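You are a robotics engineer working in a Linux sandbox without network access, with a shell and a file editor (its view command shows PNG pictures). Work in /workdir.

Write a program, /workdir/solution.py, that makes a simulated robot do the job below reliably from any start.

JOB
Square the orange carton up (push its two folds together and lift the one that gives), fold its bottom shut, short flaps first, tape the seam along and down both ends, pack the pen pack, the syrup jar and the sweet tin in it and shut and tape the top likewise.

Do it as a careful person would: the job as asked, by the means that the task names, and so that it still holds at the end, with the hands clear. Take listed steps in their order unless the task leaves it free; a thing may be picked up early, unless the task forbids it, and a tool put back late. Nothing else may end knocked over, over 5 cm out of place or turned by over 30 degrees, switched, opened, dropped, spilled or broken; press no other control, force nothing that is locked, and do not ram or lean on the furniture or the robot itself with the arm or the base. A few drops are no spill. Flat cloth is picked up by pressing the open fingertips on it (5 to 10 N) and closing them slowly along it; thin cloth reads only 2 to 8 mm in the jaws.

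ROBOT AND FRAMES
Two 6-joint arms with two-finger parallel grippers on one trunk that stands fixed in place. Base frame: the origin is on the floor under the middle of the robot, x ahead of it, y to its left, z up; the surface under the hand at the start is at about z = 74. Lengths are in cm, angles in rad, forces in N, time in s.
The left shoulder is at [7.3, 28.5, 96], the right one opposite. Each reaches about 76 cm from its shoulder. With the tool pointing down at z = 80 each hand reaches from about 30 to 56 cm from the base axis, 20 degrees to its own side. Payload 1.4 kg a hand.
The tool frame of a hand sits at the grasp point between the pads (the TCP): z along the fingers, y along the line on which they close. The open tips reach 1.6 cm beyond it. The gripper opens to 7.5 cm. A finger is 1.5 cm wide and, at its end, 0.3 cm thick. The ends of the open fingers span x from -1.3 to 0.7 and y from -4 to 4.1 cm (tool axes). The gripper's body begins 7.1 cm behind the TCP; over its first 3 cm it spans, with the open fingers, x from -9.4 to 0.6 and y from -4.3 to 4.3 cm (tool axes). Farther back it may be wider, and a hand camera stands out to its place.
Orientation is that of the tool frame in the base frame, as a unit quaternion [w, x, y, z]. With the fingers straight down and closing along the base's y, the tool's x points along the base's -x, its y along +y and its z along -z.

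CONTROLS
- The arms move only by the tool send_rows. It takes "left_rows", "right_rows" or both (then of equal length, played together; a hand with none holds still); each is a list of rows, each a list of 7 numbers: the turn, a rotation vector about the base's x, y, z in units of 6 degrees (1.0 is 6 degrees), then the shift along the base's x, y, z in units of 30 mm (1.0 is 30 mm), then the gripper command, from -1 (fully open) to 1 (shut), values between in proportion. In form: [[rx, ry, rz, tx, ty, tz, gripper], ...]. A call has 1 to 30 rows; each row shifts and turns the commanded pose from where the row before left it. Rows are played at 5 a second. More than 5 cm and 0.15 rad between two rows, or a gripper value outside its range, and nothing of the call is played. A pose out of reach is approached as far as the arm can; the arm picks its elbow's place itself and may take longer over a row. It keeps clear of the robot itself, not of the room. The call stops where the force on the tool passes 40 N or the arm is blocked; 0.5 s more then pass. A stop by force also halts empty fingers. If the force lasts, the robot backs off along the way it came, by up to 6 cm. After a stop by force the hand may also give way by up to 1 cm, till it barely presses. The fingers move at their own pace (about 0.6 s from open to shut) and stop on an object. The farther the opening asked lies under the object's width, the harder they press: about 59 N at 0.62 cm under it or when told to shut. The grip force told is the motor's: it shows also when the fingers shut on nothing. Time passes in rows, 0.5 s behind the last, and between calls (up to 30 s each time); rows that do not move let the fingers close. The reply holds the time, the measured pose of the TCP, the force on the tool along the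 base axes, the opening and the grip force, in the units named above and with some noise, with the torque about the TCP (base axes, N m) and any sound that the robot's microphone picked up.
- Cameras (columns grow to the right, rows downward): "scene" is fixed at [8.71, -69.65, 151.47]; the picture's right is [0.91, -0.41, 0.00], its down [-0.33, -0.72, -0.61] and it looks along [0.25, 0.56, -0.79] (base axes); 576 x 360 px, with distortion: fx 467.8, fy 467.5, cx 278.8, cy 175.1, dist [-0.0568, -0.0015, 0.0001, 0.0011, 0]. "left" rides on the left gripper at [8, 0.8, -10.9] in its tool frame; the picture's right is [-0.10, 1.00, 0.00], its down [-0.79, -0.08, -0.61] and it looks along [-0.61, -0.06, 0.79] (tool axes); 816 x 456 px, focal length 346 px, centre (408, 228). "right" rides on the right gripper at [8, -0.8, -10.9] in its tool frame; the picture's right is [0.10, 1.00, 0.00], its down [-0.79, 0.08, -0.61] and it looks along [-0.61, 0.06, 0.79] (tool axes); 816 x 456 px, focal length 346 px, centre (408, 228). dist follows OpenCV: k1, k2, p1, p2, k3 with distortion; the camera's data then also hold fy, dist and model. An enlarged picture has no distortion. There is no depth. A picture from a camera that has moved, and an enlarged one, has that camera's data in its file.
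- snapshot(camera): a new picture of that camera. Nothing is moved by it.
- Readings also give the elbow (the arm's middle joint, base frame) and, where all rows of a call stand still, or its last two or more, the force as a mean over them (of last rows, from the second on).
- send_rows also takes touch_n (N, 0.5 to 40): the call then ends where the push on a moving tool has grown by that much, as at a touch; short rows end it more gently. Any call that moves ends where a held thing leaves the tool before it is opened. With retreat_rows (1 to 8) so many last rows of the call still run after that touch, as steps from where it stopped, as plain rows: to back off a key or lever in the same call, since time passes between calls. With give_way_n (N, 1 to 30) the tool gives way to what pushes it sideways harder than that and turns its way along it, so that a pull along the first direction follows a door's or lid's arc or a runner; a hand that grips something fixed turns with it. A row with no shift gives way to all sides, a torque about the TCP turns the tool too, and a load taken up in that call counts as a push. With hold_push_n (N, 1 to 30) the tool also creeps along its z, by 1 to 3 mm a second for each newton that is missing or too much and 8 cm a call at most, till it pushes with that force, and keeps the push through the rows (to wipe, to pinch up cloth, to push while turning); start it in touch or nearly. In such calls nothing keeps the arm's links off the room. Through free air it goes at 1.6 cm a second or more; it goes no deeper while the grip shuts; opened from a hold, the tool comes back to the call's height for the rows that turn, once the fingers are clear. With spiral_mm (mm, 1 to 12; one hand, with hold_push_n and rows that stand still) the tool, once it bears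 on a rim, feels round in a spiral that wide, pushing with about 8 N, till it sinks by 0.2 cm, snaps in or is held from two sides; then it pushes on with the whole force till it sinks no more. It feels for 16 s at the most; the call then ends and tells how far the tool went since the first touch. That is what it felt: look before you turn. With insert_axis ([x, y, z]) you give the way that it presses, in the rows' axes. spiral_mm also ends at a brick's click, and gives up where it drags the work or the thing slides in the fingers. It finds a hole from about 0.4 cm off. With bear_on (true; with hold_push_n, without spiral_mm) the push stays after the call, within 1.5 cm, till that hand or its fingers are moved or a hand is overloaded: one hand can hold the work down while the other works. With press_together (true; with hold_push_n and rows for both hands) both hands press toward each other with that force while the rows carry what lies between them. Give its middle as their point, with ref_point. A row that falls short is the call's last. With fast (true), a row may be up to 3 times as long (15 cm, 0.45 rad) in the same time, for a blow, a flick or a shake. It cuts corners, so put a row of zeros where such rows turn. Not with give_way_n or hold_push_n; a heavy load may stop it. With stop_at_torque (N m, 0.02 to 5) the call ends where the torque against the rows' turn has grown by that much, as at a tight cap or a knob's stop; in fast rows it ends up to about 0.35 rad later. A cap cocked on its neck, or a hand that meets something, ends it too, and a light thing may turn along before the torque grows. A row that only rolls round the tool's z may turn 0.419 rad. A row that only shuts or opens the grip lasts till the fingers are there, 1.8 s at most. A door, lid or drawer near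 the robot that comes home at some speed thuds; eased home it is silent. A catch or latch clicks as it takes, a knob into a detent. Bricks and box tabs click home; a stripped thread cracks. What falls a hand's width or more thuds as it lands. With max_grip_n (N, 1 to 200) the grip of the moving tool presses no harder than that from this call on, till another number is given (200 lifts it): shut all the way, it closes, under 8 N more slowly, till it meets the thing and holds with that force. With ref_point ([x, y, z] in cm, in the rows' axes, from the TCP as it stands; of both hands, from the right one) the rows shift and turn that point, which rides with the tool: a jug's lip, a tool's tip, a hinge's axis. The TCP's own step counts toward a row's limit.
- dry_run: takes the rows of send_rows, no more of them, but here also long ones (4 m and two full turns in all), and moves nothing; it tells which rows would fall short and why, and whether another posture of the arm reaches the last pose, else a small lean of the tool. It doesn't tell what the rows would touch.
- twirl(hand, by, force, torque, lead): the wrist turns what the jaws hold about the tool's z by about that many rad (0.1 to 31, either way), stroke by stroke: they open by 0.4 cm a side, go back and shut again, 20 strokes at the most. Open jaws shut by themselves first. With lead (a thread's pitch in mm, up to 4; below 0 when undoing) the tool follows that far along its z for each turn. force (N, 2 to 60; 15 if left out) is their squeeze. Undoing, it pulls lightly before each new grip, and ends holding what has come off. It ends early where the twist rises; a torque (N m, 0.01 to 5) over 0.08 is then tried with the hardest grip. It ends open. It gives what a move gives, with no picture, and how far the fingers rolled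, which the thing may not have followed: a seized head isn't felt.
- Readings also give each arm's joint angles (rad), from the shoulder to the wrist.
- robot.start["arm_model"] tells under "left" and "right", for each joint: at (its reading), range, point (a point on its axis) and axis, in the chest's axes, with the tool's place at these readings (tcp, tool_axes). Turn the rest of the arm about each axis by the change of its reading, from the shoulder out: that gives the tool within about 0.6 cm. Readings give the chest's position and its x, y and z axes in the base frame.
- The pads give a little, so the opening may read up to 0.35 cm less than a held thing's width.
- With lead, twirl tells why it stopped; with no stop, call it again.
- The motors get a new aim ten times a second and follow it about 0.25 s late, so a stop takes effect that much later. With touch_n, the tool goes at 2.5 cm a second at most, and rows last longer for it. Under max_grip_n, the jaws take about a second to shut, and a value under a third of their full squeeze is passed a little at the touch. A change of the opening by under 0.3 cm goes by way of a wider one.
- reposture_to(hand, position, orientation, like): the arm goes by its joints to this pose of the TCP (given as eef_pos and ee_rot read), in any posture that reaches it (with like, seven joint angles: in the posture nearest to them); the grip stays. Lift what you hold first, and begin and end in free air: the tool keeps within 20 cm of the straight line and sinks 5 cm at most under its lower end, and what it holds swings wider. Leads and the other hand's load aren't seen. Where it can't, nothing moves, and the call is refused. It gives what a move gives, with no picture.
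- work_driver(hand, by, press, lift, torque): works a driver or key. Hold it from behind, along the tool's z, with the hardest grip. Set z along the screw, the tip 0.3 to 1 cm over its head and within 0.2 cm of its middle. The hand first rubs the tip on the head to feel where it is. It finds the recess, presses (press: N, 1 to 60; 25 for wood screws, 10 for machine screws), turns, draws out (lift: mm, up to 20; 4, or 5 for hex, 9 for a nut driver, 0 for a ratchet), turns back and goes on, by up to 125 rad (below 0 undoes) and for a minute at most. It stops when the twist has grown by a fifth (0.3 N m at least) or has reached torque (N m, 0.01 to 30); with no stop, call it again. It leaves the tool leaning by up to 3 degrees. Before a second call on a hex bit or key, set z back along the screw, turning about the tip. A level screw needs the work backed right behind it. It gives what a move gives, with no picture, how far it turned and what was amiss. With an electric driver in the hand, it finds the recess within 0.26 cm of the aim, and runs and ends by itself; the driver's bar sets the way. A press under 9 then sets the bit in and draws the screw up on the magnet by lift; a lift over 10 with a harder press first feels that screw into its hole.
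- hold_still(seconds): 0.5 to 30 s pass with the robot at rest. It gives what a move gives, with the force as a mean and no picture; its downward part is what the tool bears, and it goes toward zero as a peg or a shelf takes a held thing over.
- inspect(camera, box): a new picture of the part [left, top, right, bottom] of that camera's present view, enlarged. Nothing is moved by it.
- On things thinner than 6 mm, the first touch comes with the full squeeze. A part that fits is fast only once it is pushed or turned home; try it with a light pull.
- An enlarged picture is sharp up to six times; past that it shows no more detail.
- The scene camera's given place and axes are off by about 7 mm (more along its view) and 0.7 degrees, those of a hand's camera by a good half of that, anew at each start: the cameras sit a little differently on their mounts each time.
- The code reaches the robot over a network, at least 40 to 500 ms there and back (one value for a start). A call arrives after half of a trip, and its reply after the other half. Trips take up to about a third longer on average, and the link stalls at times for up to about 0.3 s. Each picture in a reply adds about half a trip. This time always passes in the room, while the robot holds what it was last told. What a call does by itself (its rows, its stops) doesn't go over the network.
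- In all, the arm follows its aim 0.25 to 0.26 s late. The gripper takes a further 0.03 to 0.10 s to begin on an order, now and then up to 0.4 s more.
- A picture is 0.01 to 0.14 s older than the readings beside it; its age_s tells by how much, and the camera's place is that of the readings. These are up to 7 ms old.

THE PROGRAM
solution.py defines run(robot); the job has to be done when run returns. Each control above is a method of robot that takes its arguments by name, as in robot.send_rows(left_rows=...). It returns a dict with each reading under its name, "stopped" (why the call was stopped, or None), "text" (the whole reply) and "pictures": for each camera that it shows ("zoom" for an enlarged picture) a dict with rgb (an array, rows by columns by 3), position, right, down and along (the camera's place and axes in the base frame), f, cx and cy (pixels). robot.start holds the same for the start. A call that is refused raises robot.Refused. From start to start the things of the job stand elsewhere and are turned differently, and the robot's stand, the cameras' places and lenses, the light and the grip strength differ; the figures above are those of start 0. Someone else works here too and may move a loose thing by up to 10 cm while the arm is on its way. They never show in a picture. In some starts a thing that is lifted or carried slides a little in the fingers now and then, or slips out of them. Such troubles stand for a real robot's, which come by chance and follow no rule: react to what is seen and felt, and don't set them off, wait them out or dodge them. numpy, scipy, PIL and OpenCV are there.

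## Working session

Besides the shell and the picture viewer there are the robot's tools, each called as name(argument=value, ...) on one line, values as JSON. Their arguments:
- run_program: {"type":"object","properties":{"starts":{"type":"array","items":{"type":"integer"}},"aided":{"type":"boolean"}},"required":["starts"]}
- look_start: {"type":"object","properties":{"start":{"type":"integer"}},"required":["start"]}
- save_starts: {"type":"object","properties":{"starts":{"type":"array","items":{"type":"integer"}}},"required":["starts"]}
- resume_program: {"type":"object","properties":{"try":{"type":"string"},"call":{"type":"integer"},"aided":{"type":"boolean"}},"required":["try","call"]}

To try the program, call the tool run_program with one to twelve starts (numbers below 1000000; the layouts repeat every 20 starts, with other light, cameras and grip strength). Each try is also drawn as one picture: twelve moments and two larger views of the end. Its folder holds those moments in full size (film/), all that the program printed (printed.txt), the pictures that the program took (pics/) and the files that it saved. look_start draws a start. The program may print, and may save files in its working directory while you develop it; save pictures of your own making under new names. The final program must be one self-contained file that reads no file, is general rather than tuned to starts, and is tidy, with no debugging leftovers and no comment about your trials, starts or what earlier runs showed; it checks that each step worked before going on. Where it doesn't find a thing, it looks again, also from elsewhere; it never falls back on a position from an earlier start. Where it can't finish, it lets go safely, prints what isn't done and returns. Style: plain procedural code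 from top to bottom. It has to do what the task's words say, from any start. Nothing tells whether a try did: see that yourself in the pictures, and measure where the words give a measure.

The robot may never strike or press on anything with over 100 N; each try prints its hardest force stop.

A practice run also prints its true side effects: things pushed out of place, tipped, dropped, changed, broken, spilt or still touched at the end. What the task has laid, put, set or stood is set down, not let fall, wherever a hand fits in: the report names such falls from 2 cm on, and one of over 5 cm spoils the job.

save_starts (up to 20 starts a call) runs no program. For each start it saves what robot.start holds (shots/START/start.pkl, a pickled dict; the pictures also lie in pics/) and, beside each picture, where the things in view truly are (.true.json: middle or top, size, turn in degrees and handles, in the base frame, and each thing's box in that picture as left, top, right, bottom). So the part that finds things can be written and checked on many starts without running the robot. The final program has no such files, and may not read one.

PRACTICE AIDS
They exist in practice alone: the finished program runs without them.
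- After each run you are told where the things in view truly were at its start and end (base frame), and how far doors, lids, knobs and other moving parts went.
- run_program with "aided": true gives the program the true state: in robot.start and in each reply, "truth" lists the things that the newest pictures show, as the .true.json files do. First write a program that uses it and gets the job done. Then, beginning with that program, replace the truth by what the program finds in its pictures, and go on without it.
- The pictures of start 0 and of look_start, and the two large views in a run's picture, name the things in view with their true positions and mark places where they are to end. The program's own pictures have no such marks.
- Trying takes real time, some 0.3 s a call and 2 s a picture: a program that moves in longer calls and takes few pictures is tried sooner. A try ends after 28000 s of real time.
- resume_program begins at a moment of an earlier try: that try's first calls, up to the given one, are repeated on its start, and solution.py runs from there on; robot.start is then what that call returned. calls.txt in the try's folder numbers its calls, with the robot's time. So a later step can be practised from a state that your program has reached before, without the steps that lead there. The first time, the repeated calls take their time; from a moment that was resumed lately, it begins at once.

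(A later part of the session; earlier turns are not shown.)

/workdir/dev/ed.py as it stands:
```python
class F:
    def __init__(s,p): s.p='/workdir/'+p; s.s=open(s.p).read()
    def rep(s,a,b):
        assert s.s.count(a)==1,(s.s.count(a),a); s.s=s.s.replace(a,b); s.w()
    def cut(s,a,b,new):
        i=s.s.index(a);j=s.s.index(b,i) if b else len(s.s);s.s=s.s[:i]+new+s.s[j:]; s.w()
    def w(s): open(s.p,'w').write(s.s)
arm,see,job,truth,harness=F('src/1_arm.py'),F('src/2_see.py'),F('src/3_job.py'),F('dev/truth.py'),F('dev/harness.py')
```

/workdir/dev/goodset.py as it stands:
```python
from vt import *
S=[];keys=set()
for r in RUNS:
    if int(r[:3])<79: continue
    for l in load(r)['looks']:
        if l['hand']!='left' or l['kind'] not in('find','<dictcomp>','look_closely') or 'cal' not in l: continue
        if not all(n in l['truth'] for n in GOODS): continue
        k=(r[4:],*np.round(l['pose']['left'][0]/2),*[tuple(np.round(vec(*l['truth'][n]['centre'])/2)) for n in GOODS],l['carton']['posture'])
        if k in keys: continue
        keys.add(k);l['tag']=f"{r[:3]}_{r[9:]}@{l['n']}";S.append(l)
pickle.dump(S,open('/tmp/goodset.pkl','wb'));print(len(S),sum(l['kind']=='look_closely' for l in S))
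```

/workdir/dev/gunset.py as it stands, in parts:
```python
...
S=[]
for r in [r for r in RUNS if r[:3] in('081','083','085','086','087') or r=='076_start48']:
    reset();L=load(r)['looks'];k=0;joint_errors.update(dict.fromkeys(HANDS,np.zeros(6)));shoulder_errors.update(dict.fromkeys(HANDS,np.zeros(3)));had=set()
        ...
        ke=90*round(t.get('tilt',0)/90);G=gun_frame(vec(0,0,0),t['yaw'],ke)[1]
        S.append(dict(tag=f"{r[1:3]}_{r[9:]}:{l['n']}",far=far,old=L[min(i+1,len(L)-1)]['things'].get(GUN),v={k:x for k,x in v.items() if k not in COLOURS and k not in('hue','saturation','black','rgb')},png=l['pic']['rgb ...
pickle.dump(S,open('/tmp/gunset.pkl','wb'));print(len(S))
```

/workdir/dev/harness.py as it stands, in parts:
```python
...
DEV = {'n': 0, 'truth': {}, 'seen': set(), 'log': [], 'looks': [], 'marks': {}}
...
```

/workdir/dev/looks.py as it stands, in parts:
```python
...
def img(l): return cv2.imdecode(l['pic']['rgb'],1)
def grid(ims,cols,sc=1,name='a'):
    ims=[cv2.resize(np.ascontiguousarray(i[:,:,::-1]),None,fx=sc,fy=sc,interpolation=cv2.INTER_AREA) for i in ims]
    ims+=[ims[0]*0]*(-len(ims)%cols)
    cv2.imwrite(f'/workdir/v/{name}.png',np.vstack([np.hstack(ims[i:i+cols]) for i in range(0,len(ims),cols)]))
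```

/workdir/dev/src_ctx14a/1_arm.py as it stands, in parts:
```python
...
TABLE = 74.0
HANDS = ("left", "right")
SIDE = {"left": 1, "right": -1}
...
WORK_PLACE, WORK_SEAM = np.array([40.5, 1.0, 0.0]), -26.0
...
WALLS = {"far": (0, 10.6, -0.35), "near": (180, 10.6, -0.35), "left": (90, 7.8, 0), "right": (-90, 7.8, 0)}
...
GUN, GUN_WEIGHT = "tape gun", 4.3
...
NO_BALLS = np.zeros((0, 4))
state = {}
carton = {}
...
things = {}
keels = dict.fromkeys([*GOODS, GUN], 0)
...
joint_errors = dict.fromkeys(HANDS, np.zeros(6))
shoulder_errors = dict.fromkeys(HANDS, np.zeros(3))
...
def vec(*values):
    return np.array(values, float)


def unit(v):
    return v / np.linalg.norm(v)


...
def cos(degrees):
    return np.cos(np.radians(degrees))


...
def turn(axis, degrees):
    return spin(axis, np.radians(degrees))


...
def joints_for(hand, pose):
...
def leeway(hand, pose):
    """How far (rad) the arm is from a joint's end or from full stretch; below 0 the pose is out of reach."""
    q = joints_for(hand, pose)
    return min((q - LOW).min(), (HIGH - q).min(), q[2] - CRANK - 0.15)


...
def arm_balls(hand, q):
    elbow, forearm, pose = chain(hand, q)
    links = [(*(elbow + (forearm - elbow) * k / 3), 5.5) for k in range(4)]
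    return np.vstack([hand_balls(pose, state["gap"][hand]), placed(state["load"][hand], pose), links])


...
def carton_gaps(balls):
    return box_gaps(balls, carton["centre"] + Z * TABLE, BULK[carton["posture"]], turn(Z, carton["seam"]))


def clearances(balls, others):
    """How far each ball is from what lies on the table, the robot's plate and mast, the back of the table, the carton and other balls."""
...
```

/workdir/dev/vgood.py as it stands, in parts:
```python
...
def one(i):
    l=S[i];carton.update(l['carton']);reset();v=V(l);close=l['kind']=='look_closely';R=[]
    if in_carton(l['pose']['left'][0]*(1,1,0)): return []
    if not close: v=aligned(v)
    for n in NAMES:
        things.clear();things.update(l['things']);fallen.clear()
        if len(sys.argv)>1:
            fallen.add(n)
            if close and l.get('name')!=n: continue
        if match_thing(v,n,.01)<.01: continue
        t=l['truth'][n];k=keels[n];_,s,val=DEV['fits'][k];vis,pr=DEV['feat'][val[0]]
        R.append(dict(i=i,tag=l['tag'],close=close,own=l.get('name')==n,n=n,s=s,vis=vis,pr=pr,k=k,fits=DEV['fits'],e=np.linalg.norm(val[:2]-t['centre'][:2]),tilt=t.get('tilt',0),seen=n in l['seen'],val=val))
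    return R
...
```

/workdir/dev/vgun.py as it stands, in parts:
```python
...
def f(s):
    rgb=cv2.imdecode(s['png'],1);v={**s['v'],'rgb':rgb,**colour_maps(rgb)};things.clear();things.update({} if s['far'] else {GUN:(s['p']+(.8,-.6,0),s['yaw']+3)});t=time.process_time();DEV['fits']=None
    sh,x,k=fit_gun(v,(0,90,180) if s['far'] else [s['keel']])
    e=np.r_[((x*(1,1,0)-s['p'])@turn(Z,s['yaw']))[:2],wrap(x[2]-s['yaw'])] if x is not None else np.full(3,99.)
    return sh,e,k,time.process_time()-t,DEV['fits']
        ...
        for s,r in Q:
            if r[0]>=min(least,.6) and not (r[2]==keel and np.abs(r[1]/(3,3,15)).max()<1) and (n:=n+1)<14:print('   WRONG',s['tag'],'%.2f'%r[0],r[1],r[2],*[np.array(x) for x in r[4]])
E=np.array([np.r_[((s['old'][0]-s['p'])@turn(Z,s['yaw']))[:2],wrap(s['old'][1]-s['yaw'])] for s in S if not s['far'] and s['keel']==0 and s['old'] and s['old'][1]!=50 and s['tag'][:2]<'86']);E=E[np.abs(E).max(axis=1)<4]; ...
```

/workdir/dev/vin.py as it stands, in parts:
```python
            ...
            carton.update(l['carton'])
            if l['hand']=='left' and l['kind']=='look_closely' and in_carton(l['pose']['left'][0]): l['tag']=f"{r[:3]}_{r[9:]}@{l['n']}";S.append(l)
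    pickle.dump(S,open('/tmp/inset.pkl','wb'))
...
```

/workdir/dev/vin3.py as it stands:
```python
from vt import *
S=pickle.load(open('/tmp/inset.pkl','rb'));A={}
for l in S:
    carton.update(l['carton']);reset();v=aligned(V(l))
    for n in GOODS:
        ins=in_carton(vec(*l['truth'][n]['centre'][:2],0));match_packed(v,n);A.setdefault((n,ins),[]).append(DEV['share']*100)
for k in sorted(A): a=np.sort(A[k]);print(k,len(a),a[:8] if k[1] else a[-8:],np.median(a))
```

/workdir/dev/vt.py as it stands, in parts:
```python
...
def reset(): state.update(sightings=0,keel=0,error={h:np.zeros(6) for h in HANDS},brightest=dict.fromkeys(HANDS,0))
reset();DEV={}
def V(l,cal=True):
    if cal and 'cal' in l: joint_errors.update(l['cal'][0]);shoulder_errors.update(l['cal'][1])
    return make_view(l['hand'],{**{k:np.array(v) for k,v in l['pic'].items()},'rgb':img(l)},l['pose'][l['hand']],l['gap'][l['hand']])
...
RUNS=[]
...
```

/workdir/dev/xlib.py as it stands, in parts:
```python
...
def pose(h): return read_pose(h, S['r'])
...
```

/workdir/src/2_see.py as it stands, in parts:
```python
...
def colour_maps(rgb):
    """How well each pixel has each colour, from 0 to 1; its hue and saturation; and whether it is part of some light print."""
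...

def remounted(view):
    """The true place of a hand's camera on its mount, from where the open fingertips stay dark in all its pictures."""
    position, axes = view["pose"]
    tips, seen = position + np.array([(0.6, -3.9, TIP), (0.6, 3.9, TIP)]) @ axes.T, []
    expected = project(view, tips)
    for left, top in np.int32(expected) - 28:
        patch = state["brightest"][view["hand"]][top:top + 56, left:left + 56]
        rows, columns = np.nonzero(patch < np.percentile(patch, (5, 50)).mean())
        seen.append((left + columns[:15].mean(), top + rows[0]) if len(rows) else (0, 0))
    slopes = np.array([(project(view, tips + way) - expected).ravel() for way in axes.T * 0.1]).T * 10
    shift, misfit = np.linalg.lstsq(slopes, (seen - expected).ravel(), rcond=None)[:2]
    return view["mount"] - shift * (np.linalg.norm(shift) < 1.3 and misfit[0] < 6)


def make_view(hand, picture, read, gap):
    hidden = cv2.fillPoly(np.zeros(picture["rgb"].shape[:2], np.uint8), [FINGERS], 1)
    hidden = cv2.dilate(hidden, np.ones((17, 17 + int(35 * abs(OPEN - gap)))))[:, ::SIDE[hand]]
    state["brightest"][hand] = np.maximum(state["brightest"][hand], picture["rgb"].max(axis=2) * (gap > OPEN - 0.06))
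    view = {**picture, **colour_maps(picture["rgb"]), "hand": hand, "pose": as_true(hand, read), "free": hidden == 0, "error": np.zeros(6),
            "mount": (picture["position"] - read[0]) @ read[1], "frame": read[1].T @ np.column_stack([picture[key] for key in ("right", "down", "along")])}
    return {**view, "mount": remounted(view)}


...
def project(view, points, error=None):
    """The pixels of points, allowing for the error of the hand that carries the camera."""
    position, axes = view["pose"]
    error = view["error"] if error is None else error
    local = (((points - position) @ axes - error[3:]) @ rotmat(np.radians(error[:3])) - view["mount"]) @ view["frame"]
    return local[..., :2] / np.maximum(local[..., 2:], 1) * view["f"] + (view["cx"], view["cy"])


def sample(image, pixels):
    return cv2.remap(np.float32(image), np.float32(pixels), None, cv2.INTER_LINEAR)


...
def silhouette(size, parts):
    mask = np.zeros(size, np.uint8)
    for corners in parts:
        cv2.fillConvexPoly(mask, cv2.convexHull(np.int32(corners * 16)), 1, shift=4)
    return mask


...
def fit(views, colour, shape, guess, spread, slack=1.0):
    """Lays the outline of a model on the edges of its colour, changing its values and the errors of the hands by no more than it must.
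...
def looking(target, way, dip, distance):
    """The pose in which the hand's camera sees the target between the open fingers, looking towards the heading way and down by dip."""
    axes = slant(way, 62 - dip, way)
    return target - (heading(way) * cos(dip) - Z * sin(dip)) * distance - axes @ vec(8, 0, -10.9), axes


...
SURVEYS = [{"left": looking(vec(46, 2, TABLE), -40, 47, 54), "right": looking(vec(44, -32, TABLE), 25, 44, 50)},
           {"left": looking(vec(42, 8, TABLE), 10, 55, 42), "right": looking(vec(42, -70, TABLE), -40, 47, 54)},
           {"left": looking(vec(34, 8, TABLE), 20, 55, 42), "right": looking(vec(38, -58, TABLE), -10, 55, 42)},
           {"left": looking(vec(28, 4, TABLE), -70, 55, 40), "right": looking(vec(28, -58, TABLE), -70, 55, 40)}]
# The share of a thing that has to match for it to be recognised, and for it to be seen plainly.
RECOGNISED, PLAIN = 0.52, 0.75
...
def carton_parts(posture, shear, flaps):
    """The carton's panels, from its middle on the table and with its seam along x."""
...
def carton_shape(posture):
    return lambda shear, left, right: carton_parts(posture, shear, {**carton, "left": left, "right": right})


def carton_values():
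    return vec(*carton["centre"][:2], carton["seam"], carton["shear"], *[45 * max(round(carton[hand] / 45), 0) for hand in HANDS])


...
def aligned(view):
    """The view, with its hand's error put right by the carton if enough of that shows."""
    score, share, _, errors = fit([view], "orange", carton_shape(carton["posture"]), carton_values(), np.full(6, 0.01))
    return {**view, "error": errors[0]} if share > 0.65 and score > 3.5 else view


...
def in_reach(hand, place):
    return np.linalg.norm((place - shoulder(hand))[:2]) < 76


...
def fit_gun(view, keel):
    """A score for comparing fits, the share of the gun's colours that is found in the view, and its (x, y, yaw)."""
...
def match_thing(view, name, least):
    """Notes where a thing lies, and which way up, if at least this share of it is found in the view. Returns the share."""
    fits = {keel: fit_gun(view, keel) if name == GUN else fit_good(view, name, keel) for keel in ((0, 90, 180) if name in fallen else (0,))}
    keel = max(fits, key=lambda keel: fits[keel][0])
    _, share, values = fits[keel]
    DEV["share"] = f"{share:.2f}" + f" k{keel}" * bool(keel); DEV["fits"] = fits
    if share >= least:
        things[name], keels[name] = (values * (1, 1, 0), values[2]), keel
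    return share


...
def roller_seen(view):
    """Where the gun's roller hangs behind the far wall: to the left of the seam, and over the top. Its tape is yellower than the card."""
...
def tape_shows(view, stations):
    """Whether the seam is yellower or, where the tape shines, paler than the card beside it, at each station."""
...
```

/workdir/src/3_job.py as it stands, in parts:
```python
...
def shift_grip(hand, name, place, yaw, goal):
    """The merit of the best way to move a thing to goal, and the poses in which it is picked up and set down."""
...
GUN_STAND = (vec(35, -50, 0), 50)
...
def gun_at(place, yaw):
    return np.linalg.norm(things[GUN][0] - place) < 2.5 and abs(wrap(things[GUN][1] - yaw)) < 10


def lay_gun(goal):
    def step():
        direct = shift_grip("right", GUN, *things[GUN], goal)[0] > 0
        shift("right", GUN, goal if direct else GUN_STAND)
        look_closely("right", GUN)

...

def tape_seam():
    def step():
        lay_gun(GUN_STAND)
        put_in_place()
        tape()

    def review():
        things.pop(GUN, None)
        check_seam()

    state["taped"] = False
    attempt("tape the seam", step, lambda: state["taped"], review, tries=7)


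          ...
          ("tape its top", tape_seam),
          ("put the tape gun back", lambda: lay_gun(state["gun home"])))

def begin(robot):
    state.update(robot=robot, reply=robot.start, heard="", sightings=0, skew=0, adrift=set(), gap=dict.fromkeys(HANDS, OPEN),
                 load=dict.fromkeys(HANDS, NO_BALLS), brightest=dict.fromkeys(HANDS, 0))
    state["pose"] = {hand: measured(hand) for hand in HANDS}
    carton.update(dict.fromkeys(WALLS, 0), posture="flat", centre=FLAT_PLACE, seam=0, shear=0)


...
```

```bash
cd /workdir && cat > /tmp/e.py <<'E'
from ed import *
see.rep('''def remounted(view):''','''def colour_cast(rgb):
    """The tint of the palest quarter of a picture, leaving out what is overexposed."""
    pixels = rgb[rgb.max(axis=2) < 250]
    white = np.median(pixels[pixels.min(axis=1) >= np.percentile(pixels.min(axis=1), 75)], axis=0) + 1
    return white / white.mean()


def remounted(view):''')
see.rep('''    view = {**picture, **colour_maps(picture["rgb"]), "hand": hand,''','''    cast = state["cast"].setdefault(hand, colour_cast(picture["rgb"]))
    view = {**picture, **colour_maps(picture["rgb"] / cast), "hand": hand,''')
job.rep('''brightest=dict.fromkeys(HANDS, 0))''','''brightest=dict.fromkeys(HANDS, 0), cast={})''')
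job.rep('''        direct = shift_grip("right", GUN, *things[GUN], goal)[0] > 0
''','''        direct = gun_at(*GUN_STAND) or shift_grip("right", GUN, *things[GUN], goal)[0] > 0
''')
job.rep('''def tape_seam():''','''def return_gun():
    """Lays the gun where it was first picked up, or a little nearer if that is at the end of the arm's reach."""
    place, yaw = state["gun home"]
    goals = [(place + unit(GUN_STAND[0] - place) * nearer, yaw) for nearer in (0, 1, 2)]
    lay_gun(max(goals, key=lambda goal: min(shift_grip("right", GUN, *GUN_STAND, goal)[0], 0.3)))


def tape_seam():''')
job.rep('lambda: lay_gun(state["gun home"])))','return_gun))')
vt=F('dev/vt.py')
vt.rep('''def V(l,cal=True):
''','''_load=load
def load(r):
    d=_load(r);c={}
    for l in d['looks']:
        if l['hand'] not in c: c[l['hand']]=colour_cast(img(l))
        l['cast']=c[l['hand']]
    return d
def V(l,cal=True):
    state['cast']={l['hand']:1 if os.environ.get('NOWB') else l['cast']}
''')
g=F('dev/gunset.py');g.rep("'086','087')","'086','087','090','092')");g.rep("png=l['pic']['rgb'],","png=l['pic']['rgb'],cast=l['cast'],")
g=F('dev/vgun.py');g.rep("**colour_maps(rgb)}","**colour_maps(rgb/(1 if os.environ.get('NOWB') else s['cast']))}")
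g.rep("sh,x,k=fit_gun(v,(0,90,180) if s['far'] else [s['keel']])","fallen.add(GUN);sh=match_thing(v,GUN,1e-9);k=keels[GUN];x=DEV['fits'][k][2]")
g.rep(",*[np.array(x) for x in r[4]])",")");g.cut("E=np.array([np.r_[((s['old']",None,"")
E
./py /tmp/e.py; time ./py dev/gunset.py; NOWB=1 ./py dev/vgun.py | cut -c1-260; ./py dev/vgun.py | cut -c1-260
```

```text
570
cpu 0.5515393727280705
far 0 100 / 132 mean [-0.5  0.5 -0.6] sd [0.65, 0.69, 0.97] max [2.6 2.3 2.9] share [0.76, 0.84, 0.92]
   missed 76_48:5(0.00) 81_40:6(0.00) 83_55:6(0.00) 83_57:6(0.00) 85_40:6(0.00) 85_40:102(0.72) 85_50:6(0.73) 85_54:103(0.09) 85_55:6(0.00) 85_57:6(0.00) 86_40:6(0.00) 86_55:6(0.00) 86_57:6(0.00) 87_40:6(0.00)
far 90 34 / 43 mean [-0.1  0.1  0.1] sd [0.36, 0.46, 1.41] max [0.7 1.6 2.7] share [0.76, 0.79, 0.85]
   missed 81_53:831(0.70) 85_40:152(0.59) 85_50:166(0.41) 85_54:180(0.47) 87_47:378(0.64) 87_47:384(0.69) 87_47:386(0.72) 87_47:388(0.00)
   WRONG 87_47:378 0.64 [-13.1   3.8 -23.9] 0
   WRONG 87_47:380 0.96 [ -0.6   2.5 -18.4] 90
far 180 36 / 58 mean [-0.2  0.3  1.4] sd [0.47, 0.61, 0.69] max [1.6 1.7 2.8] share [0.78, 0.82, 0.87]
   missed 76_48:497(0.74) 76_48:499(0.67) 85_50:144(0.00) 85_50:146(0.69) 85_57:128(0.40) 85_57:164(0.00) 87_40:157(0.49) 87_47:270(0.72) 87_47:272(0.64) 87_47:274(0.74) 87_47:276(0.66) 87_47:333(0.69) 87_47:335(0.00) 87_47:337(0.63)
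close 0 285 / 287 mean [-0.3  0.2 -0.7] sd [0.28, 0.25, 0.81] max [1.2 2.3 5.6] share [0.73, 0.89, 0.94]
   missed 92_73:256(0.00)
   WRONG 92_73:182 0.87 [   8.7    4.4 -169.1] 90
close 90 21 / 23 mean [-0.4 -0.1 -0.5] sd [0.53, 0.2, 0.62] max [2.4 0.6 1.6] share [0.81, 0.9, 0.92]
   missed 87_47:382(0.39)
   WRONG 87_57:251 0.84 [  2.6  -0.5 -96.9] 90
close 180 22 / 27 mean [-0.3 -0.2  0.9] sd [0.22, 0.18, 0.65] max [0.5 0.4 2.1] share [0.81, 0.82, 0.89]
   missed 87_40:309(0.00) 87_55:114(0.00) 87_55:212(0.00)
   WRONG 87_47:343 0.55 [-3.1  0.8  0.5] 180
   WRONG 87_47:345 0.58 [ 3.  -0.3  0.1] 90
cpu 0.4606151832596489
far 0 105 / 132 mean [-0.4  0.5 -0.6] sd [0.66, 0.68, 0.86] max [2.5 2.2 2.8] share [0.76, 0.83, 0.91]
   missed 76_48:5(0.00) 81_40:6(0.00) 81_51:473(0.66) 83_55:6(0.00) 83_57:6(0.00) 85_40:6(0.00) 85_40:102(0.70) 85_54:103(0.15) 85_55:6(0.00) 85_57:6(0.00) 86_40:6(0.00) 86_55:6(0.00) 86_57:6(0.00) 87_40:6(0.00)
far 90 37 / 43 mean [-0.1  0.2 -0.3] sd [0.42, 0.57, 2.59] max [ 0.8  2.5 12.6] share [0.76, 0.81, 0.85]
   missed 81_53:831(0.73) 85_40:152(0.59) 85_50:166(0.41) 85_54:180(0.46) 87_47:378(0.62) 87_47:388(0.00)
   WRONG 87_47:378 0.62 [-12.9   4.  -23.7] 0
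far 180 39 / 58 mean [-0.1  0.2  1.2] sd [0.51, 0.53, 0.79] max [1.6 1.6 2.7] share [0.75, 0.79, 0.86]
   missed 76_48:497(0.73) 76_48:499(0.69) 85_50:144(0.00) 85_50:146(0.48) 85_54:161(0.62) 85_57:128(0.52) 85_57:164(0.04) 87_40:157(0.49) 87_47:272(0.68) 87_47:274(0.73) 87_47:335(0.00) 87_47:337(0.73) 87_47:437(0.74) 87_47:439(0.00)
close 0 287 / 287 mean [-0.3  0.2 -0.6] sd [0.28, 0.25, 0.81] max [1.2 2.3 5.8] share [0.58, 0.91, 0.95]
   missed
close 90 21 / 23 mean [-0.3 -0.1 -0.5] sd [0.52, 0.2, 0.67] max [2.3 0.6 1.5] share [0.83, 0.91, 0.93]
   missed 87_47:382(0.39)
   WRONG 87_57:251 0.84 [  2.6  -0.5 -96.9] 90
close 180 22 / 27 mean [-0.2 -0.2  0.8] sd [0.22, 0.19, 0.68] max [0.5 0.4 2. ] share [0.67, 0.82, 0.89]
   missed 87_40:161(0.00) 87_40:309(0.00) 87_55:114(0.00)
   WRONG 87_47:343 0.55 [-3.1  0.7  1. ] 180
   WRONG 87_47:345 0.63 [ 2.9 -0.1 -0.6] 90
real	2m13.883s
user	2m6.875s
sys	0m4.174s
```

```bash
cd /workdir && cat > /tmp/e.py <<'E'
from ed import *
see.rep('key=lambda keel: fits[keel][0])','key=lambda keel: fits[keel][0] * min(fits[keel][1], RECOGNISED))')
E
./py /tmp/e.py; ./py dev/vgun.py | grep -v missed | cut -c1-60; ./py dev/goodset.py; ./py dev/vgood.py | cut -c1-200; rm /tmp/inset.pkl; sed -i "s/in_carton(l\['pose'\]\['left'\]\[0\])/in_carton(l['pose']['left'][0]*(1,1,0))/; s/l\['kind'\]=='look_closely'/l['kind'] in('look_closely','seen_inside')/" dev/vin.py; ./py dev/vin.py none; ./py dev/vin3.py
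```

```text
cpu 0.4699687232982456
far 0 105 / 132 mean [-0.4  0.5 -0.6] sd [0.66, 0.68, 0.86] 
   WRONG 76_48:5 0.77 [  8.2   3.9 158.6] 90
   WRONG 81_40:6 0.84 [  8.2   3.2 164.5] 90
   WRONG 83_55:6 0.83 [  8.3   4.9 111.7] 90
   WRONG 83_57:6 0.93 [  7.    3.4 157.1] 90
   WRONG 85_40:6 0.84 [  8.2   3.2 165.6] 90
   WRONG 85_54:103 0.73 [  7.7  -1.  -11.1] 180
   WRONG 85_55:6 0.82 [  8.    5.  111.3] 90
   WRONG 85_57:6 0.92 [  6.9   3.3 158.1] 90
   WRONG 86_40:6 0.84 [  8.3   3.3 166. ] 90
   WRONG 86_55:6 0.84 [  8.2   4.9 111.7] 90
   WRONG 86_57:6 0.92 [  6.9   3.2 157.8] 90
   WRONG 87_40:6 0.84 [  8.3   3.3 166. ] 90
   WRONG 87_55:6 0.82 [  8.2   5.1 111.5] 90
far 90 37 / 43 mean [-0.1  0.2 -0.3] sd [0.42, 0.57, 2.59] m
far 180 39 / 58 mean [-0.1  0.2  1.2] sd [0.51, 0.53, 0.79] 
close 0 287 / 287 mean [-0.3  0.2 -0.6] sd [0.28, 0.25, 0.81
close 90 21 / 23 mean [-0.3 -0.1 -0.5] sd [0.52, 0.2, 0.67] 
close 180 25 / 27 mean [-0.3 -0.2  1. ] sd [0.21, 0.17, 0.87
714 444
pen pack 0 188 true pct s[46 56 67 77 94 96] vis[ 16  25  64 102 104 105] pr[ 1  8 16 21 34 38] keels 
   false 1 46/v46/p0/e34
pen pack 1 137 true pct s[46 68 78 81 97 97] vis[ 28  71  90 102 102 102] pr[ 7 15 22 26 30 37] keels 
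   false 4 84/v91/p22/e2 56/v63/p0/e30 56/v55/p0/e30 49/v18/p22/e3
syrup jar 0 204 true pct s[47 60 83 87 92 93] vis[ 19  32  69 104 107 109] pr[ 0  0  0  1  9 13] keels 
   false 0 
syrup jar 1 105 true pct s[24 32 93 94 95 95] vis[102 102 102 102 102 103] pr[0 0 2 4 7 8] keels 
   false 1 62/v25/p0/e2
sweet tin 0 174 true pct s[45 47 68 84 90 93] vis[ 33  56  92 104 106 107] pr[ 0  0  0  4 11 14] keels 
   false 1 56/v105/p0/e4
sweet tin 1 121 true pct s[40 65 91 94 96 96] vis[ 73  93 102 102 102 102] pr[ 0  0  2  4  9 10] keels 
   false 0 
97
('pen pack', False) 36 [1.6 1.6 1.8 2.1 2.2 3.5 4.  4.6] 0.6153846153846155
('pen pack', True) 61 [46.4 48.1 51.2 52.7 52.9 53.4 55.  56.2] 65.77777777777779
('sweet tin', False) 6 [0. 0. 0. 0. 0. 0.] 0.0
('sweet tin', True) 91 [55.  55.3 55.5 56.5 58.3 59.2 60.4 60.4] 84.76331360946746
('syrup jar', False) 77 [1.9 2.8 3.3 3.6 3.8 4.2 4.3 7.3] 0.0
('syrup jar', True) 20 [37.2 41.7 42.5 50.9 68.9 70.1 70.1 70.5] 71.00694444444446
```

```bash
cd /workdir && cat > dev/vwb.py <<'E'
from vt import *
from multiprocessing import Pool
import builtins
def f(r):
    global print
    print=lambda *a:None
    L=load(r)['looks'];out=[]
    for i,l in enumerate(L):
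        if l['kind'] not in('check_seam','start_strip','sighted'): continue
        o=[]
        for wb in ('1',''):
            os.environ['NOWB']=wb;reset();carton.update(l['carton'])
            if l['kind']=='check_seam':
                vs=[aligned(V(m)) for m in L[i-2:i+1]];DEV.pop('yellower',0)
                for v in vs[:2]: tape_shows(v,[(a,0) for a in range(-9,10,2)])
                for v,a in((vs[0],-10.9),(vs[2],10.9)): tape_shows(v,[(a,-d) for d in(1.5,3,4.5,8.5,9.5)])
                y=[np.array(list(map(int,s))) for s in DEV['yellower']]
                o.append([np.maximum(y[0],y[1]).min(),y[2][:3].min(),y[3][:3].min(),y[2][4],y[3][4]])
            elif l['kind']=='start_strip':
                try: x=roller_seen(aligned(V(l)))
                except Trouble: x=(9,9)
                o.append([*x,DEV['share']])
            else: o.append(sighted_(l))
        out.append((l['kind'],r,l['n'],np.array(o,float)))
    return out
def sighted_(l):
    v=V(l);_,share,val,_=fit([v],"orange",carton_shape(carton["posture"]),carton_values(),vec(1.5,1.5,4,4,6,6),.5);return [*val[:2],share]
R=sum(Pool(2).map(f,[r for r in RUNS if r[:3] in('090','092')]),[]);np.set_printoptions(precision=2)
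for k in('check_seam','start_strip','sighted'):
    A=np.array([x[3] for x in R if x[0]==k]);print(k,len(A))
    if k=='check_seam':
        for j in range(5): print(*[''.join('%d'%v for v in np.sort(A[:,w,j])) for w in(0,1)])
    else: print('diff',(A[:,1,:2]-A[:,0,:2]).mean(0),np.abs(A[:,1,:2]-A[:,0,:2]).max(0),'share',*[np.percentile(A[:,w,2],(0,5,25,50)) for w in(0,1)])
E
./py dev/vwb.py
```

```text
check_seam 40
4556666666666677777777777777777777777788 6666666667777777777777777777777777777777
5577777777777777777777777777778888888889 5677777777777777777777777888888888888888
0555566666666666666666666667777777777777 0666666666666666666666666666667777777777
0000000000000000000000077778888888888899 0000000000000000000001177777788888888888
0000000000000000000000056677777777788888 0000000000000000000000066677777777777778
start_strip 40
diff [-0.01 -0.  ] [0.2 0.2] share [0.87 0.88 0.92 0.92] [0.88 0.89 0.91 0.92]
sighted 284
diff [-0.01 -0.01] [0.51 0.94] share [0.5  0.66 0.84 0.87] [0.51 0.66 0.84 0.87]
```

```bash
cd /workdir && cat > /tmp/e.py <<'E'
from ed import *
see.rep('key=lambda keel: fits[keel][0] * min(fits[keel][1], RECOGNISED))','key=lambda keel: fits[keel][0])')
E
./py /tmp/e.py; cat > dev/cover.py <<'E'
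from vt import *
L=load('092_start63')['looks'];B={h:V([l for l in L if l['hand']==h][0]) for h in HANDS}
joint_errors.update(dict.fromkeys(HANDS,np.zeros(6)));shoulder_errors.update(dict.fromkeys(HANDS,np.zeros(3)))
carton.update(dict.fromkeys(WALLS,0),posture='upright',centre=WORK_PLACE+(.7,.7,0),seam=WORK_SEAM,shear=0)
G={'left':np.array([(x,y,76.) for x in range(18,67,3) for y in range(-21,43,3)]),'right':np.array([(x,y,77.) for x in range(18,64,3) for y in range(-78,12,3)])}
def vis(h,pose):
    v={**B[h],'pose':pose};parts=[project(v,p@turn(Z,carton['seam']).T+carton['centre']+Z*TABLE) for p in carton_parts(carton['posture'],0,carton)]
    free=v['free']&(silhouette(v['free'].shape,parts)==0)
    s=np.mean([sample(free,project(v,G[h]+d)[None])[0] for d in((0,0,0),(2.5,0,0),(-2.5,0,0),(0,2.5,0),(0,-2.5,0))],axis=0)>.7
    d=G[h]-(pose[0]+pose[1]@vec(8,0,-10.9));n=np.linalg.norm(d,axis=1)
    return s&(-d[:,2]/n>.4),d/n[:,None]
def count(Vs):
    one=np.any([s for s,_ in Vs],axis=0);two=np.any([a[0]&b[0]&((a[1]*b[1]).sum(1)<cos(22)) for a in Vs for b in Vs],axis=0);return one*1+two
def show(h,c,ok):
    for x in sorted(set(G[h][:,0]))[::-1]: print(''.join(str(v) if o else ' ' for v,o in zip(c[G[h][:,0]==x][::-1],ok[G[h][:,0]==x][::-1])),int(x))
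if __name__=='__main__':
  for h in HANDS:
    ok=np.array([in_reach(h,p) and carton_gaps(np.r_[p,2][None])[0]>0 for p in G[h]]);w=ok*(1+3*(G[h][:,1]>10)*(h=='left')+3*(G[h][:,1]<-15)*(h=='right'))
    Vs=[vis(h,p[h]) for p in SURVEYS];C=[]
    for x,y,way,dip,dist in itertools.product(range(28,60,6),range(-14,35,8) if h=='left' else range(-70,0,8),range(-90,91,20),(45,55,65),(34,42)):
        p=looking(vec(x,y,TABLE),way,dip,dist)
        if leeway(h,p)<.2: continue
        carton['posture']='inverted';cl=clearances(arm_balls(h,joints_for(h,p)),NO_BALLS).min();carton['posture']='upright'
        if cl>4 and p[0][1]*SIDE[h]>(0 if h=='left' else 24): C.append(((x,y,way,dip,dist),vis(h,p)))
    c0=count(Vs);print(h,len(C),[(w*(c0>=k)).sum()/w.sum() for k in(1,2)])
    for k in range(2):
        b=max(C,key=lambda c:(w*np.sqrt(count(Vs+[c[1]]))).sum());Vs.append(b[1]);c=count(Vs);print(b[0],[(w*(c>=k)).sum()/w.sum() for k in(1,2)])
    show(h,c,ok)
E
./py dev/cover.py
```

```text
left 378 [np.float64(0.9604651162790697), np.float64(0.14302325581395348)]
(46, 26, -70, 45, 42) [np.float64(0.9674418604651163), np.float64(0.7023255813953488)]
(28, 34, -90, 65, 34) [np.float64(0.9674418604651163), np.float64(0.8755813953488372)]
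22222222222211100000   66
222222222221121100000  63
2222222222122211000001 60
2222222222222110000001 57
222222222222   0000011 54
222222222221     00111 51
22222222222        111 48
22222222221       1111 45
2222222222        1111 42
2222222211       11111 39
222222122        11111 36
2222222222      111112 33
222222222222    122222 30
22222222222222 2222222 27
2222222222222222222221 24
2222222222222222211111 21
2222222222222221111111 18
right 859 [np.float64(0.9554317548746518), np.float64(0.16434540389972144)]
(40, -38, -50, 55, 42) [np.float64(0.9784122562674095), np.float64(0.5703342618384402)]
(40, -46, -90, 45, 42) [np.float64(0.983983286908078), np.float64(0.7987465181058496)]
000012222222222222222222111111 63
000012222222222222222222211111 60
000011222222222222222222221111 57
0   01222222222222222222222121 54
0     122222222222222222222221 51
        2222222222222222222221 48
       12222222222222222222221 45
       02222222222222222222221 42
      001222222222222222222221 39
      000122222222222222222221 36
     0111112222222222222222221 33
1    0111111222222222222222221 30
111 11111111122222222222222222 27
111111111111122222222222222222 24
111111111111122222222222222222 21
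111111111111121122122111122222 18
```

```bash
cd /workdir && cat > /tmp/e.py <<'E'
from ed import *
see.rep('''"right": looking(vec(28, -58, TABLE), -70, 55, 40)}]''','''"right": looking(vec(28, -58, TABLE), -70, 55, 40)},
           {"left": looking(vec(46, 26, TABLE), -70, 45, 42), "right": looking(vec(40, -38, TABLE), -50, 55, 42)},
           {"left": looking(vec(28, 34, TABLE), -90, 65, 34), "right": looking(vec(40, -46, TABLE), -90, 45, 42)}]''')
E
./py /tmp/e.py; cat > /tmp/k.py <<'E'
from vt import *
import json
ims=[]
for s in (0,3,7,9,13,18):
    d=pickle.load(open(f'/workdir/shots/{s}/start.pkl','rb'))['pictures']['scene'];im=np.array(d['rgb']).copy()
    for p,c in zip(SURVEYS[4:],((255,0,0),(0,255,0))):
        B=arm_balls('left',joints_for('left',p['left']))
        if s==0: print(B[:,:3].min(0),B[:,:3].max(0))
        for b in B:
            q=np.array([d['right'],d['down'],d['along']])@(b[:3]-d['position']);cv2.circle(im,tuple(np.int32(q[:2]/q[2]*d['f']+(d['cx'],d['cy'])).tolist()),int(b[3]*d['f']/q[2]),c)
    ims.append(im)
grid(ims,3,.9)
E
./py /tmp/k.py
```

```text
[16.3 34.4 94.7] [ 44.2  53.9 120.7]
[ 3.9 29.5 92.5] [ 32.5  48.4 122.1]
```

View /workdir/v/a.png

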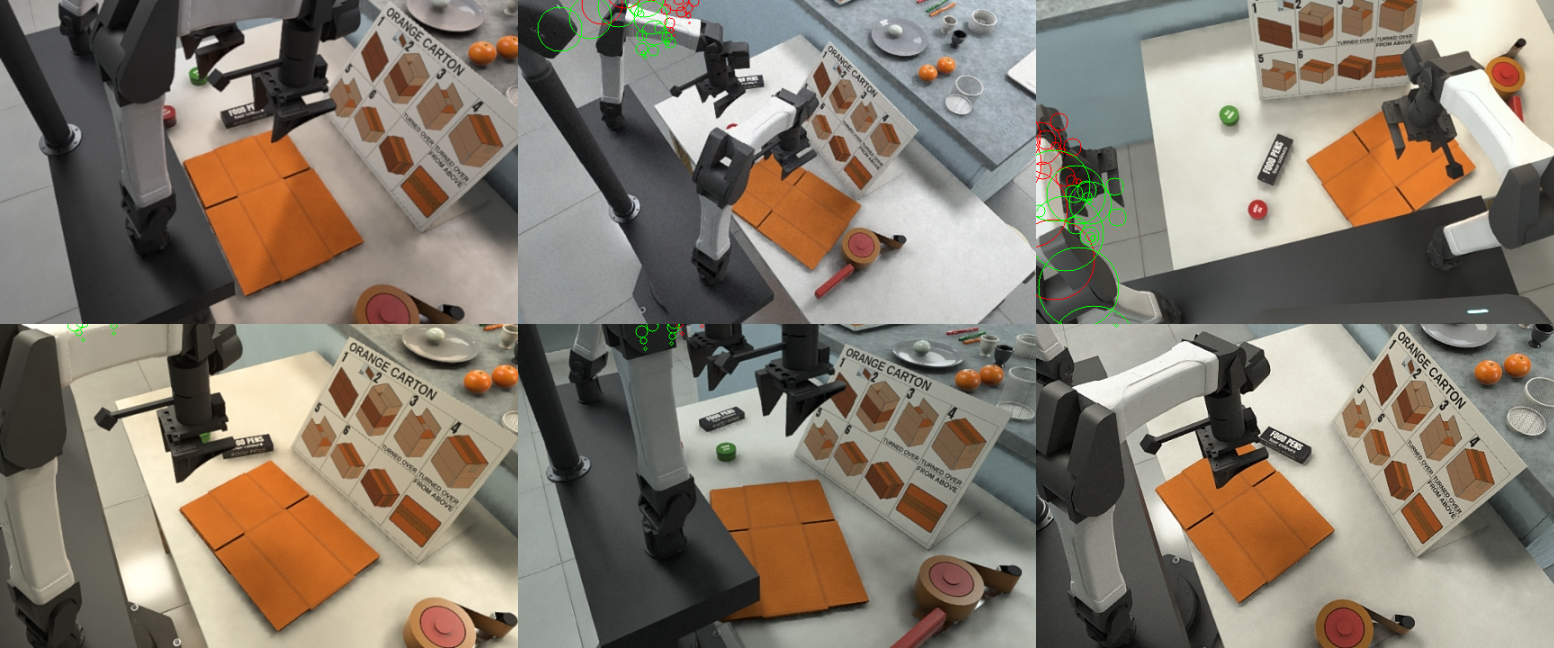

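```bash
cd /workdir && echo "def experiment(): steps()" | ./mk
```

```text
(no output)
```

run_program(starts=[63,73,80,81,82,84,85,86,87,88,89,94], aided=true)

```text
start 63: the program ran to its end; ended at 1038 s after 488 calls; force stops 0; side effects: none; picture: runs/093_start63/film.png
truly, at the start (base frame, cm): orange carton middle [36.3, -14.2, 74.2], turned -74.0 degrees; pen pack middle [55.1, 28.9, 75.1], turned -26.0 degrees; orange carton inside top [31.6, -15.6, 81.8], turned -74.0 degrees; syrup jar middle [38.4, 11.5, 75.9], turned 105.0 degrees; sweet tin middle [37.2, 2.0, 75.4], turned 91.0 degrees; orange carton back wall middle [40.6, -28.6, 75.1], turned to 178.0 degrees (shut 90.0, open 0.0); orange carton back bottom flap middle [31.6, -31.2, 75.1], turned to 0.0 degrees (shut 90.0, open 0.0); orange carton left wall middle [35.5, -11.3, 74.8], turned to 2.0 degrees (shut 90.0, open 0.0); orange carton back top flap middle [49.6, -25.9, 75.1], turned to 0.0 degrees (shut 90.0, open 0.0); orange carton front bottom flap middle [27.3, -16.9, 74.2], turned to 0.0 degrees (shut 90.0, open 0.0); orange carton left bottom flap middle [26.9, -13.9, 74.8], turned to 0.0 degrees (shut 90.0, open 0.0); orange carton front top flap middle [45.3, -11.6, 74.2], turned to 0.0 degrees (shut 90.0, open 0.0); orange carton left top flap middle [44.1, -8.8, 74.8], turned to 0.0 degrees (shut 90.0, open 0.0); red tape gun middle [42.0, -46.2, 76.9], turned 2.0 degrees; leaflet middle [67.8, -12.1, 87.3], turned -94.0 degrees
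truly, at the end (base frame, cm): orange carton middle [43.9, 8.8, 79.7], turned -32.0 degrees; red tape gun middle [42.4, -46.8, 76.9], turned 2.0 degrees; orange carton left top flap middle [34.4, 5.9, 84.8], turned to 91.0 degrees (shut 90.0, open 0.0); orange carton left wall middle [31.0, 7.8, 79.7], turned to 87.8 degrees (shut 90.0, open 0.0); orange carton front top flap middle [41.9, 5.5, 85.3], turned to 90.3 degrees (shut 90.0, open 0.0); orange carton back top flap middle [38.3, -1.3, 85.3], turned to 90.2 degrees (shut 90.0, open 0.0); orange carton right top flap middle [45.9, -1.6, 84.7], turned to 93.3 degrees (shut 90.0, open 0.0); orange carton back wall middle [36.3, -4.5, 79.7], turned to 92.2 degrees (shut 90.0, open 0.0); orange carton right wall middle [49.2, -3.5, 79.7], turned to 87.8 degrees (shut 90.0, open 0.0)
truly, parts that move: orange carton back wall turns from 90 (shut) to 0 (open) degrees: 178 at the start, 45 to 178 on the way, 92.2 at the end; orange carton back bottom flap turns from 90 (shut) to 0 (open) degrees: 0 at the start, -1.1 to 90.4 on the way, 90 at the end; orange carton left wall turns from 90 (shut) to 0 (open) degrees: 2 at the start, 2 to 135 on the way, 87.8 at the end; orange carton back top flap turns from 90 (shut) to 0 (open) degrees: 0 at the start, -1.1 to 90.4 on the way, 90.2 at the end; orange carton front bottom flap turns from 90 (shut) to 0 (open) degrees: 0 at the start, -7.4 to 90.4 on the way, 90 at the end; orange carton left bottom flap turns from 90 (shut) to 0 (open) degrees: 0 at the start, -2.4 to 172 on the way, 89.7 at the end; orange carton front top flap turns from 90 (shut) to 0 (open) degrees: 0 at the start, -7.1 to 90.4 on the way, 90.3 at the end; orange carton left top flap turns from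 90 (shut) to 0 (open) degrees: 0 at the start, -1.5 to 167.9 on the way, 91 at the end

start 73: the program ran to its end; ended at 883 s after 491 calls; force stops 0; side effects: none; picture: runs/093_start73/film.png
truly, at the start (base frame, cm): orange carton middle [31.0, -22.0, 74.2], turned -111.0 degrees; pen pack middle [38.6, 19.8, 75.1], turned 7.0 degrees; orange carton inside top [26.4, -20.3, 81.8], turned -111.0 degrees; syrup jar middle [20.5, 9.9, 75.9], turned -8.0 degrees; sweet tin middle [32.1, 3.2, 75.4], turned -7.0 degrees; orange carton back wall middle [25.6, -36.0, 75.1], turned to 178.0 degrees (shut 90.0, open 0.0); orange carton back top flap middle [34.4, -39.4, 75.1], turned to 0.0 degrees (shut 90.0, open 0.0); orange carton right top flap middle [32.9, -42.1, 74.4], turned to -0.0 degrees (shut 90.0, open 0.0); orange carton right wall middle [24.5, -38.8, 74.4], turned to 2.0 degrees (shut 90.0, open 0.0); orange carton front top flap middle [39.8, -25.4, 74.2], turned to 0.0 degrees (shut 90.0, open 0.0); orange carton left bottom flap middle [23.7, -16.0, 74.8], turned to 0.0 degrees (shut 90.0, open 0.0); orange carton left top flap middle [40.5, -22.5, 74.8], turned to 0.0 degrees (shut 90.0, open 0.0); orange carton left wall middle [32.1, -19.2, 74.8], turned to 2.0 degrees (shut 90.0, open 0.0); orange carton back bottom flap middle [16.9, -32.6, 75.1], turned to 0.0 degrees (shut 90.0, open 0.0); orange carton right bottom flap middle [16.1, -35.6, 74.4], turned to -0.0 degrees (shut 90.0, open 0.0); orange carton front bottom flap middle [22.3, -18.7, 74.2], turned to 0.0 degrees (shut 90.0, open 0.0)
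truly, at the end (base frame, cm): orange carton middle [43.8, 8.0, 79.7], turned -27.0 degrees; red tape gun middle [43.7, -57.5, 76.9], turned 6.0 degrees; orange carton left top flap middle [34.4, 4.2, 84.8], turned to 91.0 degrees (shut 90.0, open 0.0); orange carton left wall middle [30.9, 5.9, 79.7], turned to 89.1 degrees (shut 90.0, open 0.0); orange carton front top flap middle [42.1, 4.6, 85.3], turned to 90.3 degrees (shut 90.0, open 0.0); orange carton back top flap middle [38.8, -2.4, 85.3], turned to 90.3 degrees (shut 90.0, open 0.0); orange carton right top flap middle [46.6, -2.0, 84.8], turned to 91.7 degrees (shut 90.0, open 0.0); orange carton back wall middle [37.1, -5.8, 79.7], turned to 90.9 degrees (shut 90.0, open 0.0); leaflet middle [62.4, -24.4, 87.3], turned -89.0 degrees; orange carton right wall middle [50.0, -3.7, 79.7], turned to 89.1 degrees (shut 90.0, open 0.0)
truly, parts that move: orange carton back wall turns from 90 (shut) to 0 (open) degrees: 178 at the start, 45 to 178 on the way, 90.9 at the end; orange carton back top flap turns from 90 (shut) to 0 (open) degrees: 0 at the start, -1.4 to 90.4 on the way, 90.3 at the end; orange carton right top flap turns from 90 (shut) to 0 (open) degrees: -0 at the start, -2.3 to 167.3 on the way, 91.7 at the end; orange carton right wall turns from 90 (shut) to 0 (open) degrees: 2 at the start, 2 to 135 on the way, 89.1 at the end; orange carton front top flap turns from 90 (shut) to 0 (open) degrees: 0 at the start, -6.8 to 90.4 on the way, 90.3 at the end; orange carton left bottom flap turns from 90 (shut) to 0 (open) degrees: 0 at the start, -1.8 to 172 on the way, 89.7 at the end; orange carton left top flap turns from 90 (shut) to 0 (open) degrees: 0 at the start, -2.6 to 172 on the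 way, 91 at the end; orange carton left wall turns from 90 (shut) to 0 (open) degrees: 2 at the start, 2 to 135 on the way, 89.1 at the end

start 80: the program ran to its end; ended at 450 s after 271 calls; force stops 0; side effects: none; picture: runs/093_start80/film.png
truly, at the start (base frame, cm): orange carton middle [31.5, -17.5, 74.2], turned -90.0 degrees; pen pack middle [38.4, 0.1, 75.1], turned -3.0 degrees; orange carton inside top [26.5, -17.5, 81.8], turned -90.0 degrees; syrup jar middle [19.3, 6.8, 75.9], turned 12.0 degrees; sweet tin middle [32.1, 18.5, 75.4], turned 17.0 degrees; orange carton back wall middle [31.5, -32.5, 75.1], turned to 178.0 degrees (shut 90.0, open 0.0); orange carton left bottom flap middle [22.5, -14.5, 74.8], turned to 0.0 degrees (shut 90.0, open 0.0); orange carton left wall middle [31.5, -14.5, 74.8], turned to 2.0 degrees (shut 90.0, open 0.0); orange carton back bottom flap middle [22.1, -32.5, 75.1], turned to 0.0 degrees (shut 90.0, open 0.0); orange carton right wall middle [31.5, -35.5, 74.4], turned to 2.0 degrees (shut 90.0, open 0.0); orange carton right bottom flap middle [22.5, -35.5, 74.4], turned to -0.0 degrees (shut 90.0, open 0.0); orange carton back top flap middle [40.9, -32.5, 75.1], turned to 0.0 degrees (shut 90.0, open 0.0); orange carton front bottom flap middle [22.1, -17.5, 74.2], turned to 0.0 degrees (shut 90.0, open 0.0); orange carton left top flap middle [40.5, -14.5, 74.8], turned to 0.0 degrees (shut 90.0, open 0.0); orange carton right top flap middle [40.5, -35.5, 74.4], turned to -0.0 degrees (shut 90.0, open 0.0); orange carton front top flap middle [40.9, -17.5, 74.2], turned to 0.0 degrees (shut 90.0, open 0.0)
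truly, at the end (base frame, cm): orange carton middle [31.5, -17.5, 74.2], turned -90.0 degrees; pen pack middle [44.9, 20.4, 75.1], turned 2.0 degrees; orange carton inside top [26.5, -17.5, 81.8], turned -90.0 degrees; syrup jar middle [19.3, 6.8, 75.9], turned 12.0 degrees; sweet tin middle [32.1, 18.5, 75.4], turned 17.0 degrees; red tape gun middle [34.9, -58.8, 76.9], turned 5.0 degrees; orange carton back bottom flap middle [22.1, -32.5, 75.1], turned to 0.0 degrees (shut 90.0, open 0.0); orange carton back wall middle [31.5, -32.5, 75.1], turned to 178.0 degrees (shut 90.0, open 0.0); orange carton right top flap middle [40.5, -35.5, 74.4], turned to -0.0 degrees (shut 90.0, open 0.0); orange carton back top flap middle [40.9, -32.5, 75.1], turned to 0.0 degrees (shut 90.0, open 0.0); orange carton left bottom flap middle [22.5, -14.5, 74.8], turned to 0.0 degrees (shut 90.0, open 0.0); orange carton left wall middle [31.5, -14.5, 74.8], turned to 2.0 degrees (shut 90.0, open 0.0)
truly, parts that move: orange carton back wall turns from 90 (shut) to 0 (open) degrees: 178 at the start, 178 to 178 on the way, 178 at the end; orange carton left bottom flap turns from 90 (shut) to 0 (open) degrees: 0 at the start, 0 to 0 on the way, 0 at the end; orange carton left wall turns from 90 (shut) to 0 (open) degrees: 2 at the start, 2 to 2 on the way, 2 at the end; orange carton back bottom flap turns from 90 (shut) to 0 (open) degrees: 0 at the start, 0 to 0 on the way, 0 at the end; orange carton right wall turns from 90 (shut) to 0 (open) degrees: 2 at the start, 2 to 2 on the way, 2 at the end; orange carton right bottom flap turns from 90 (shut) to 0 (open) degrees: -0 at the start, -0 to -0 on the way, -0 at the end; orange carton back top flap turns from 90 (shut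) to 0 (open) degrees: 0 at the start, 0 to 0 on the way, 0 at the end; orange carton front bottom flap turns from 90 (shut) to 0 (open) degrees: 0 at the start, 0 to 0 on the way, 0 at the end

start 81: the program ran to its end; ended at 1270 s after 623 calls; force stops 0; side effects: none; picture: runs/093_start81/film.png
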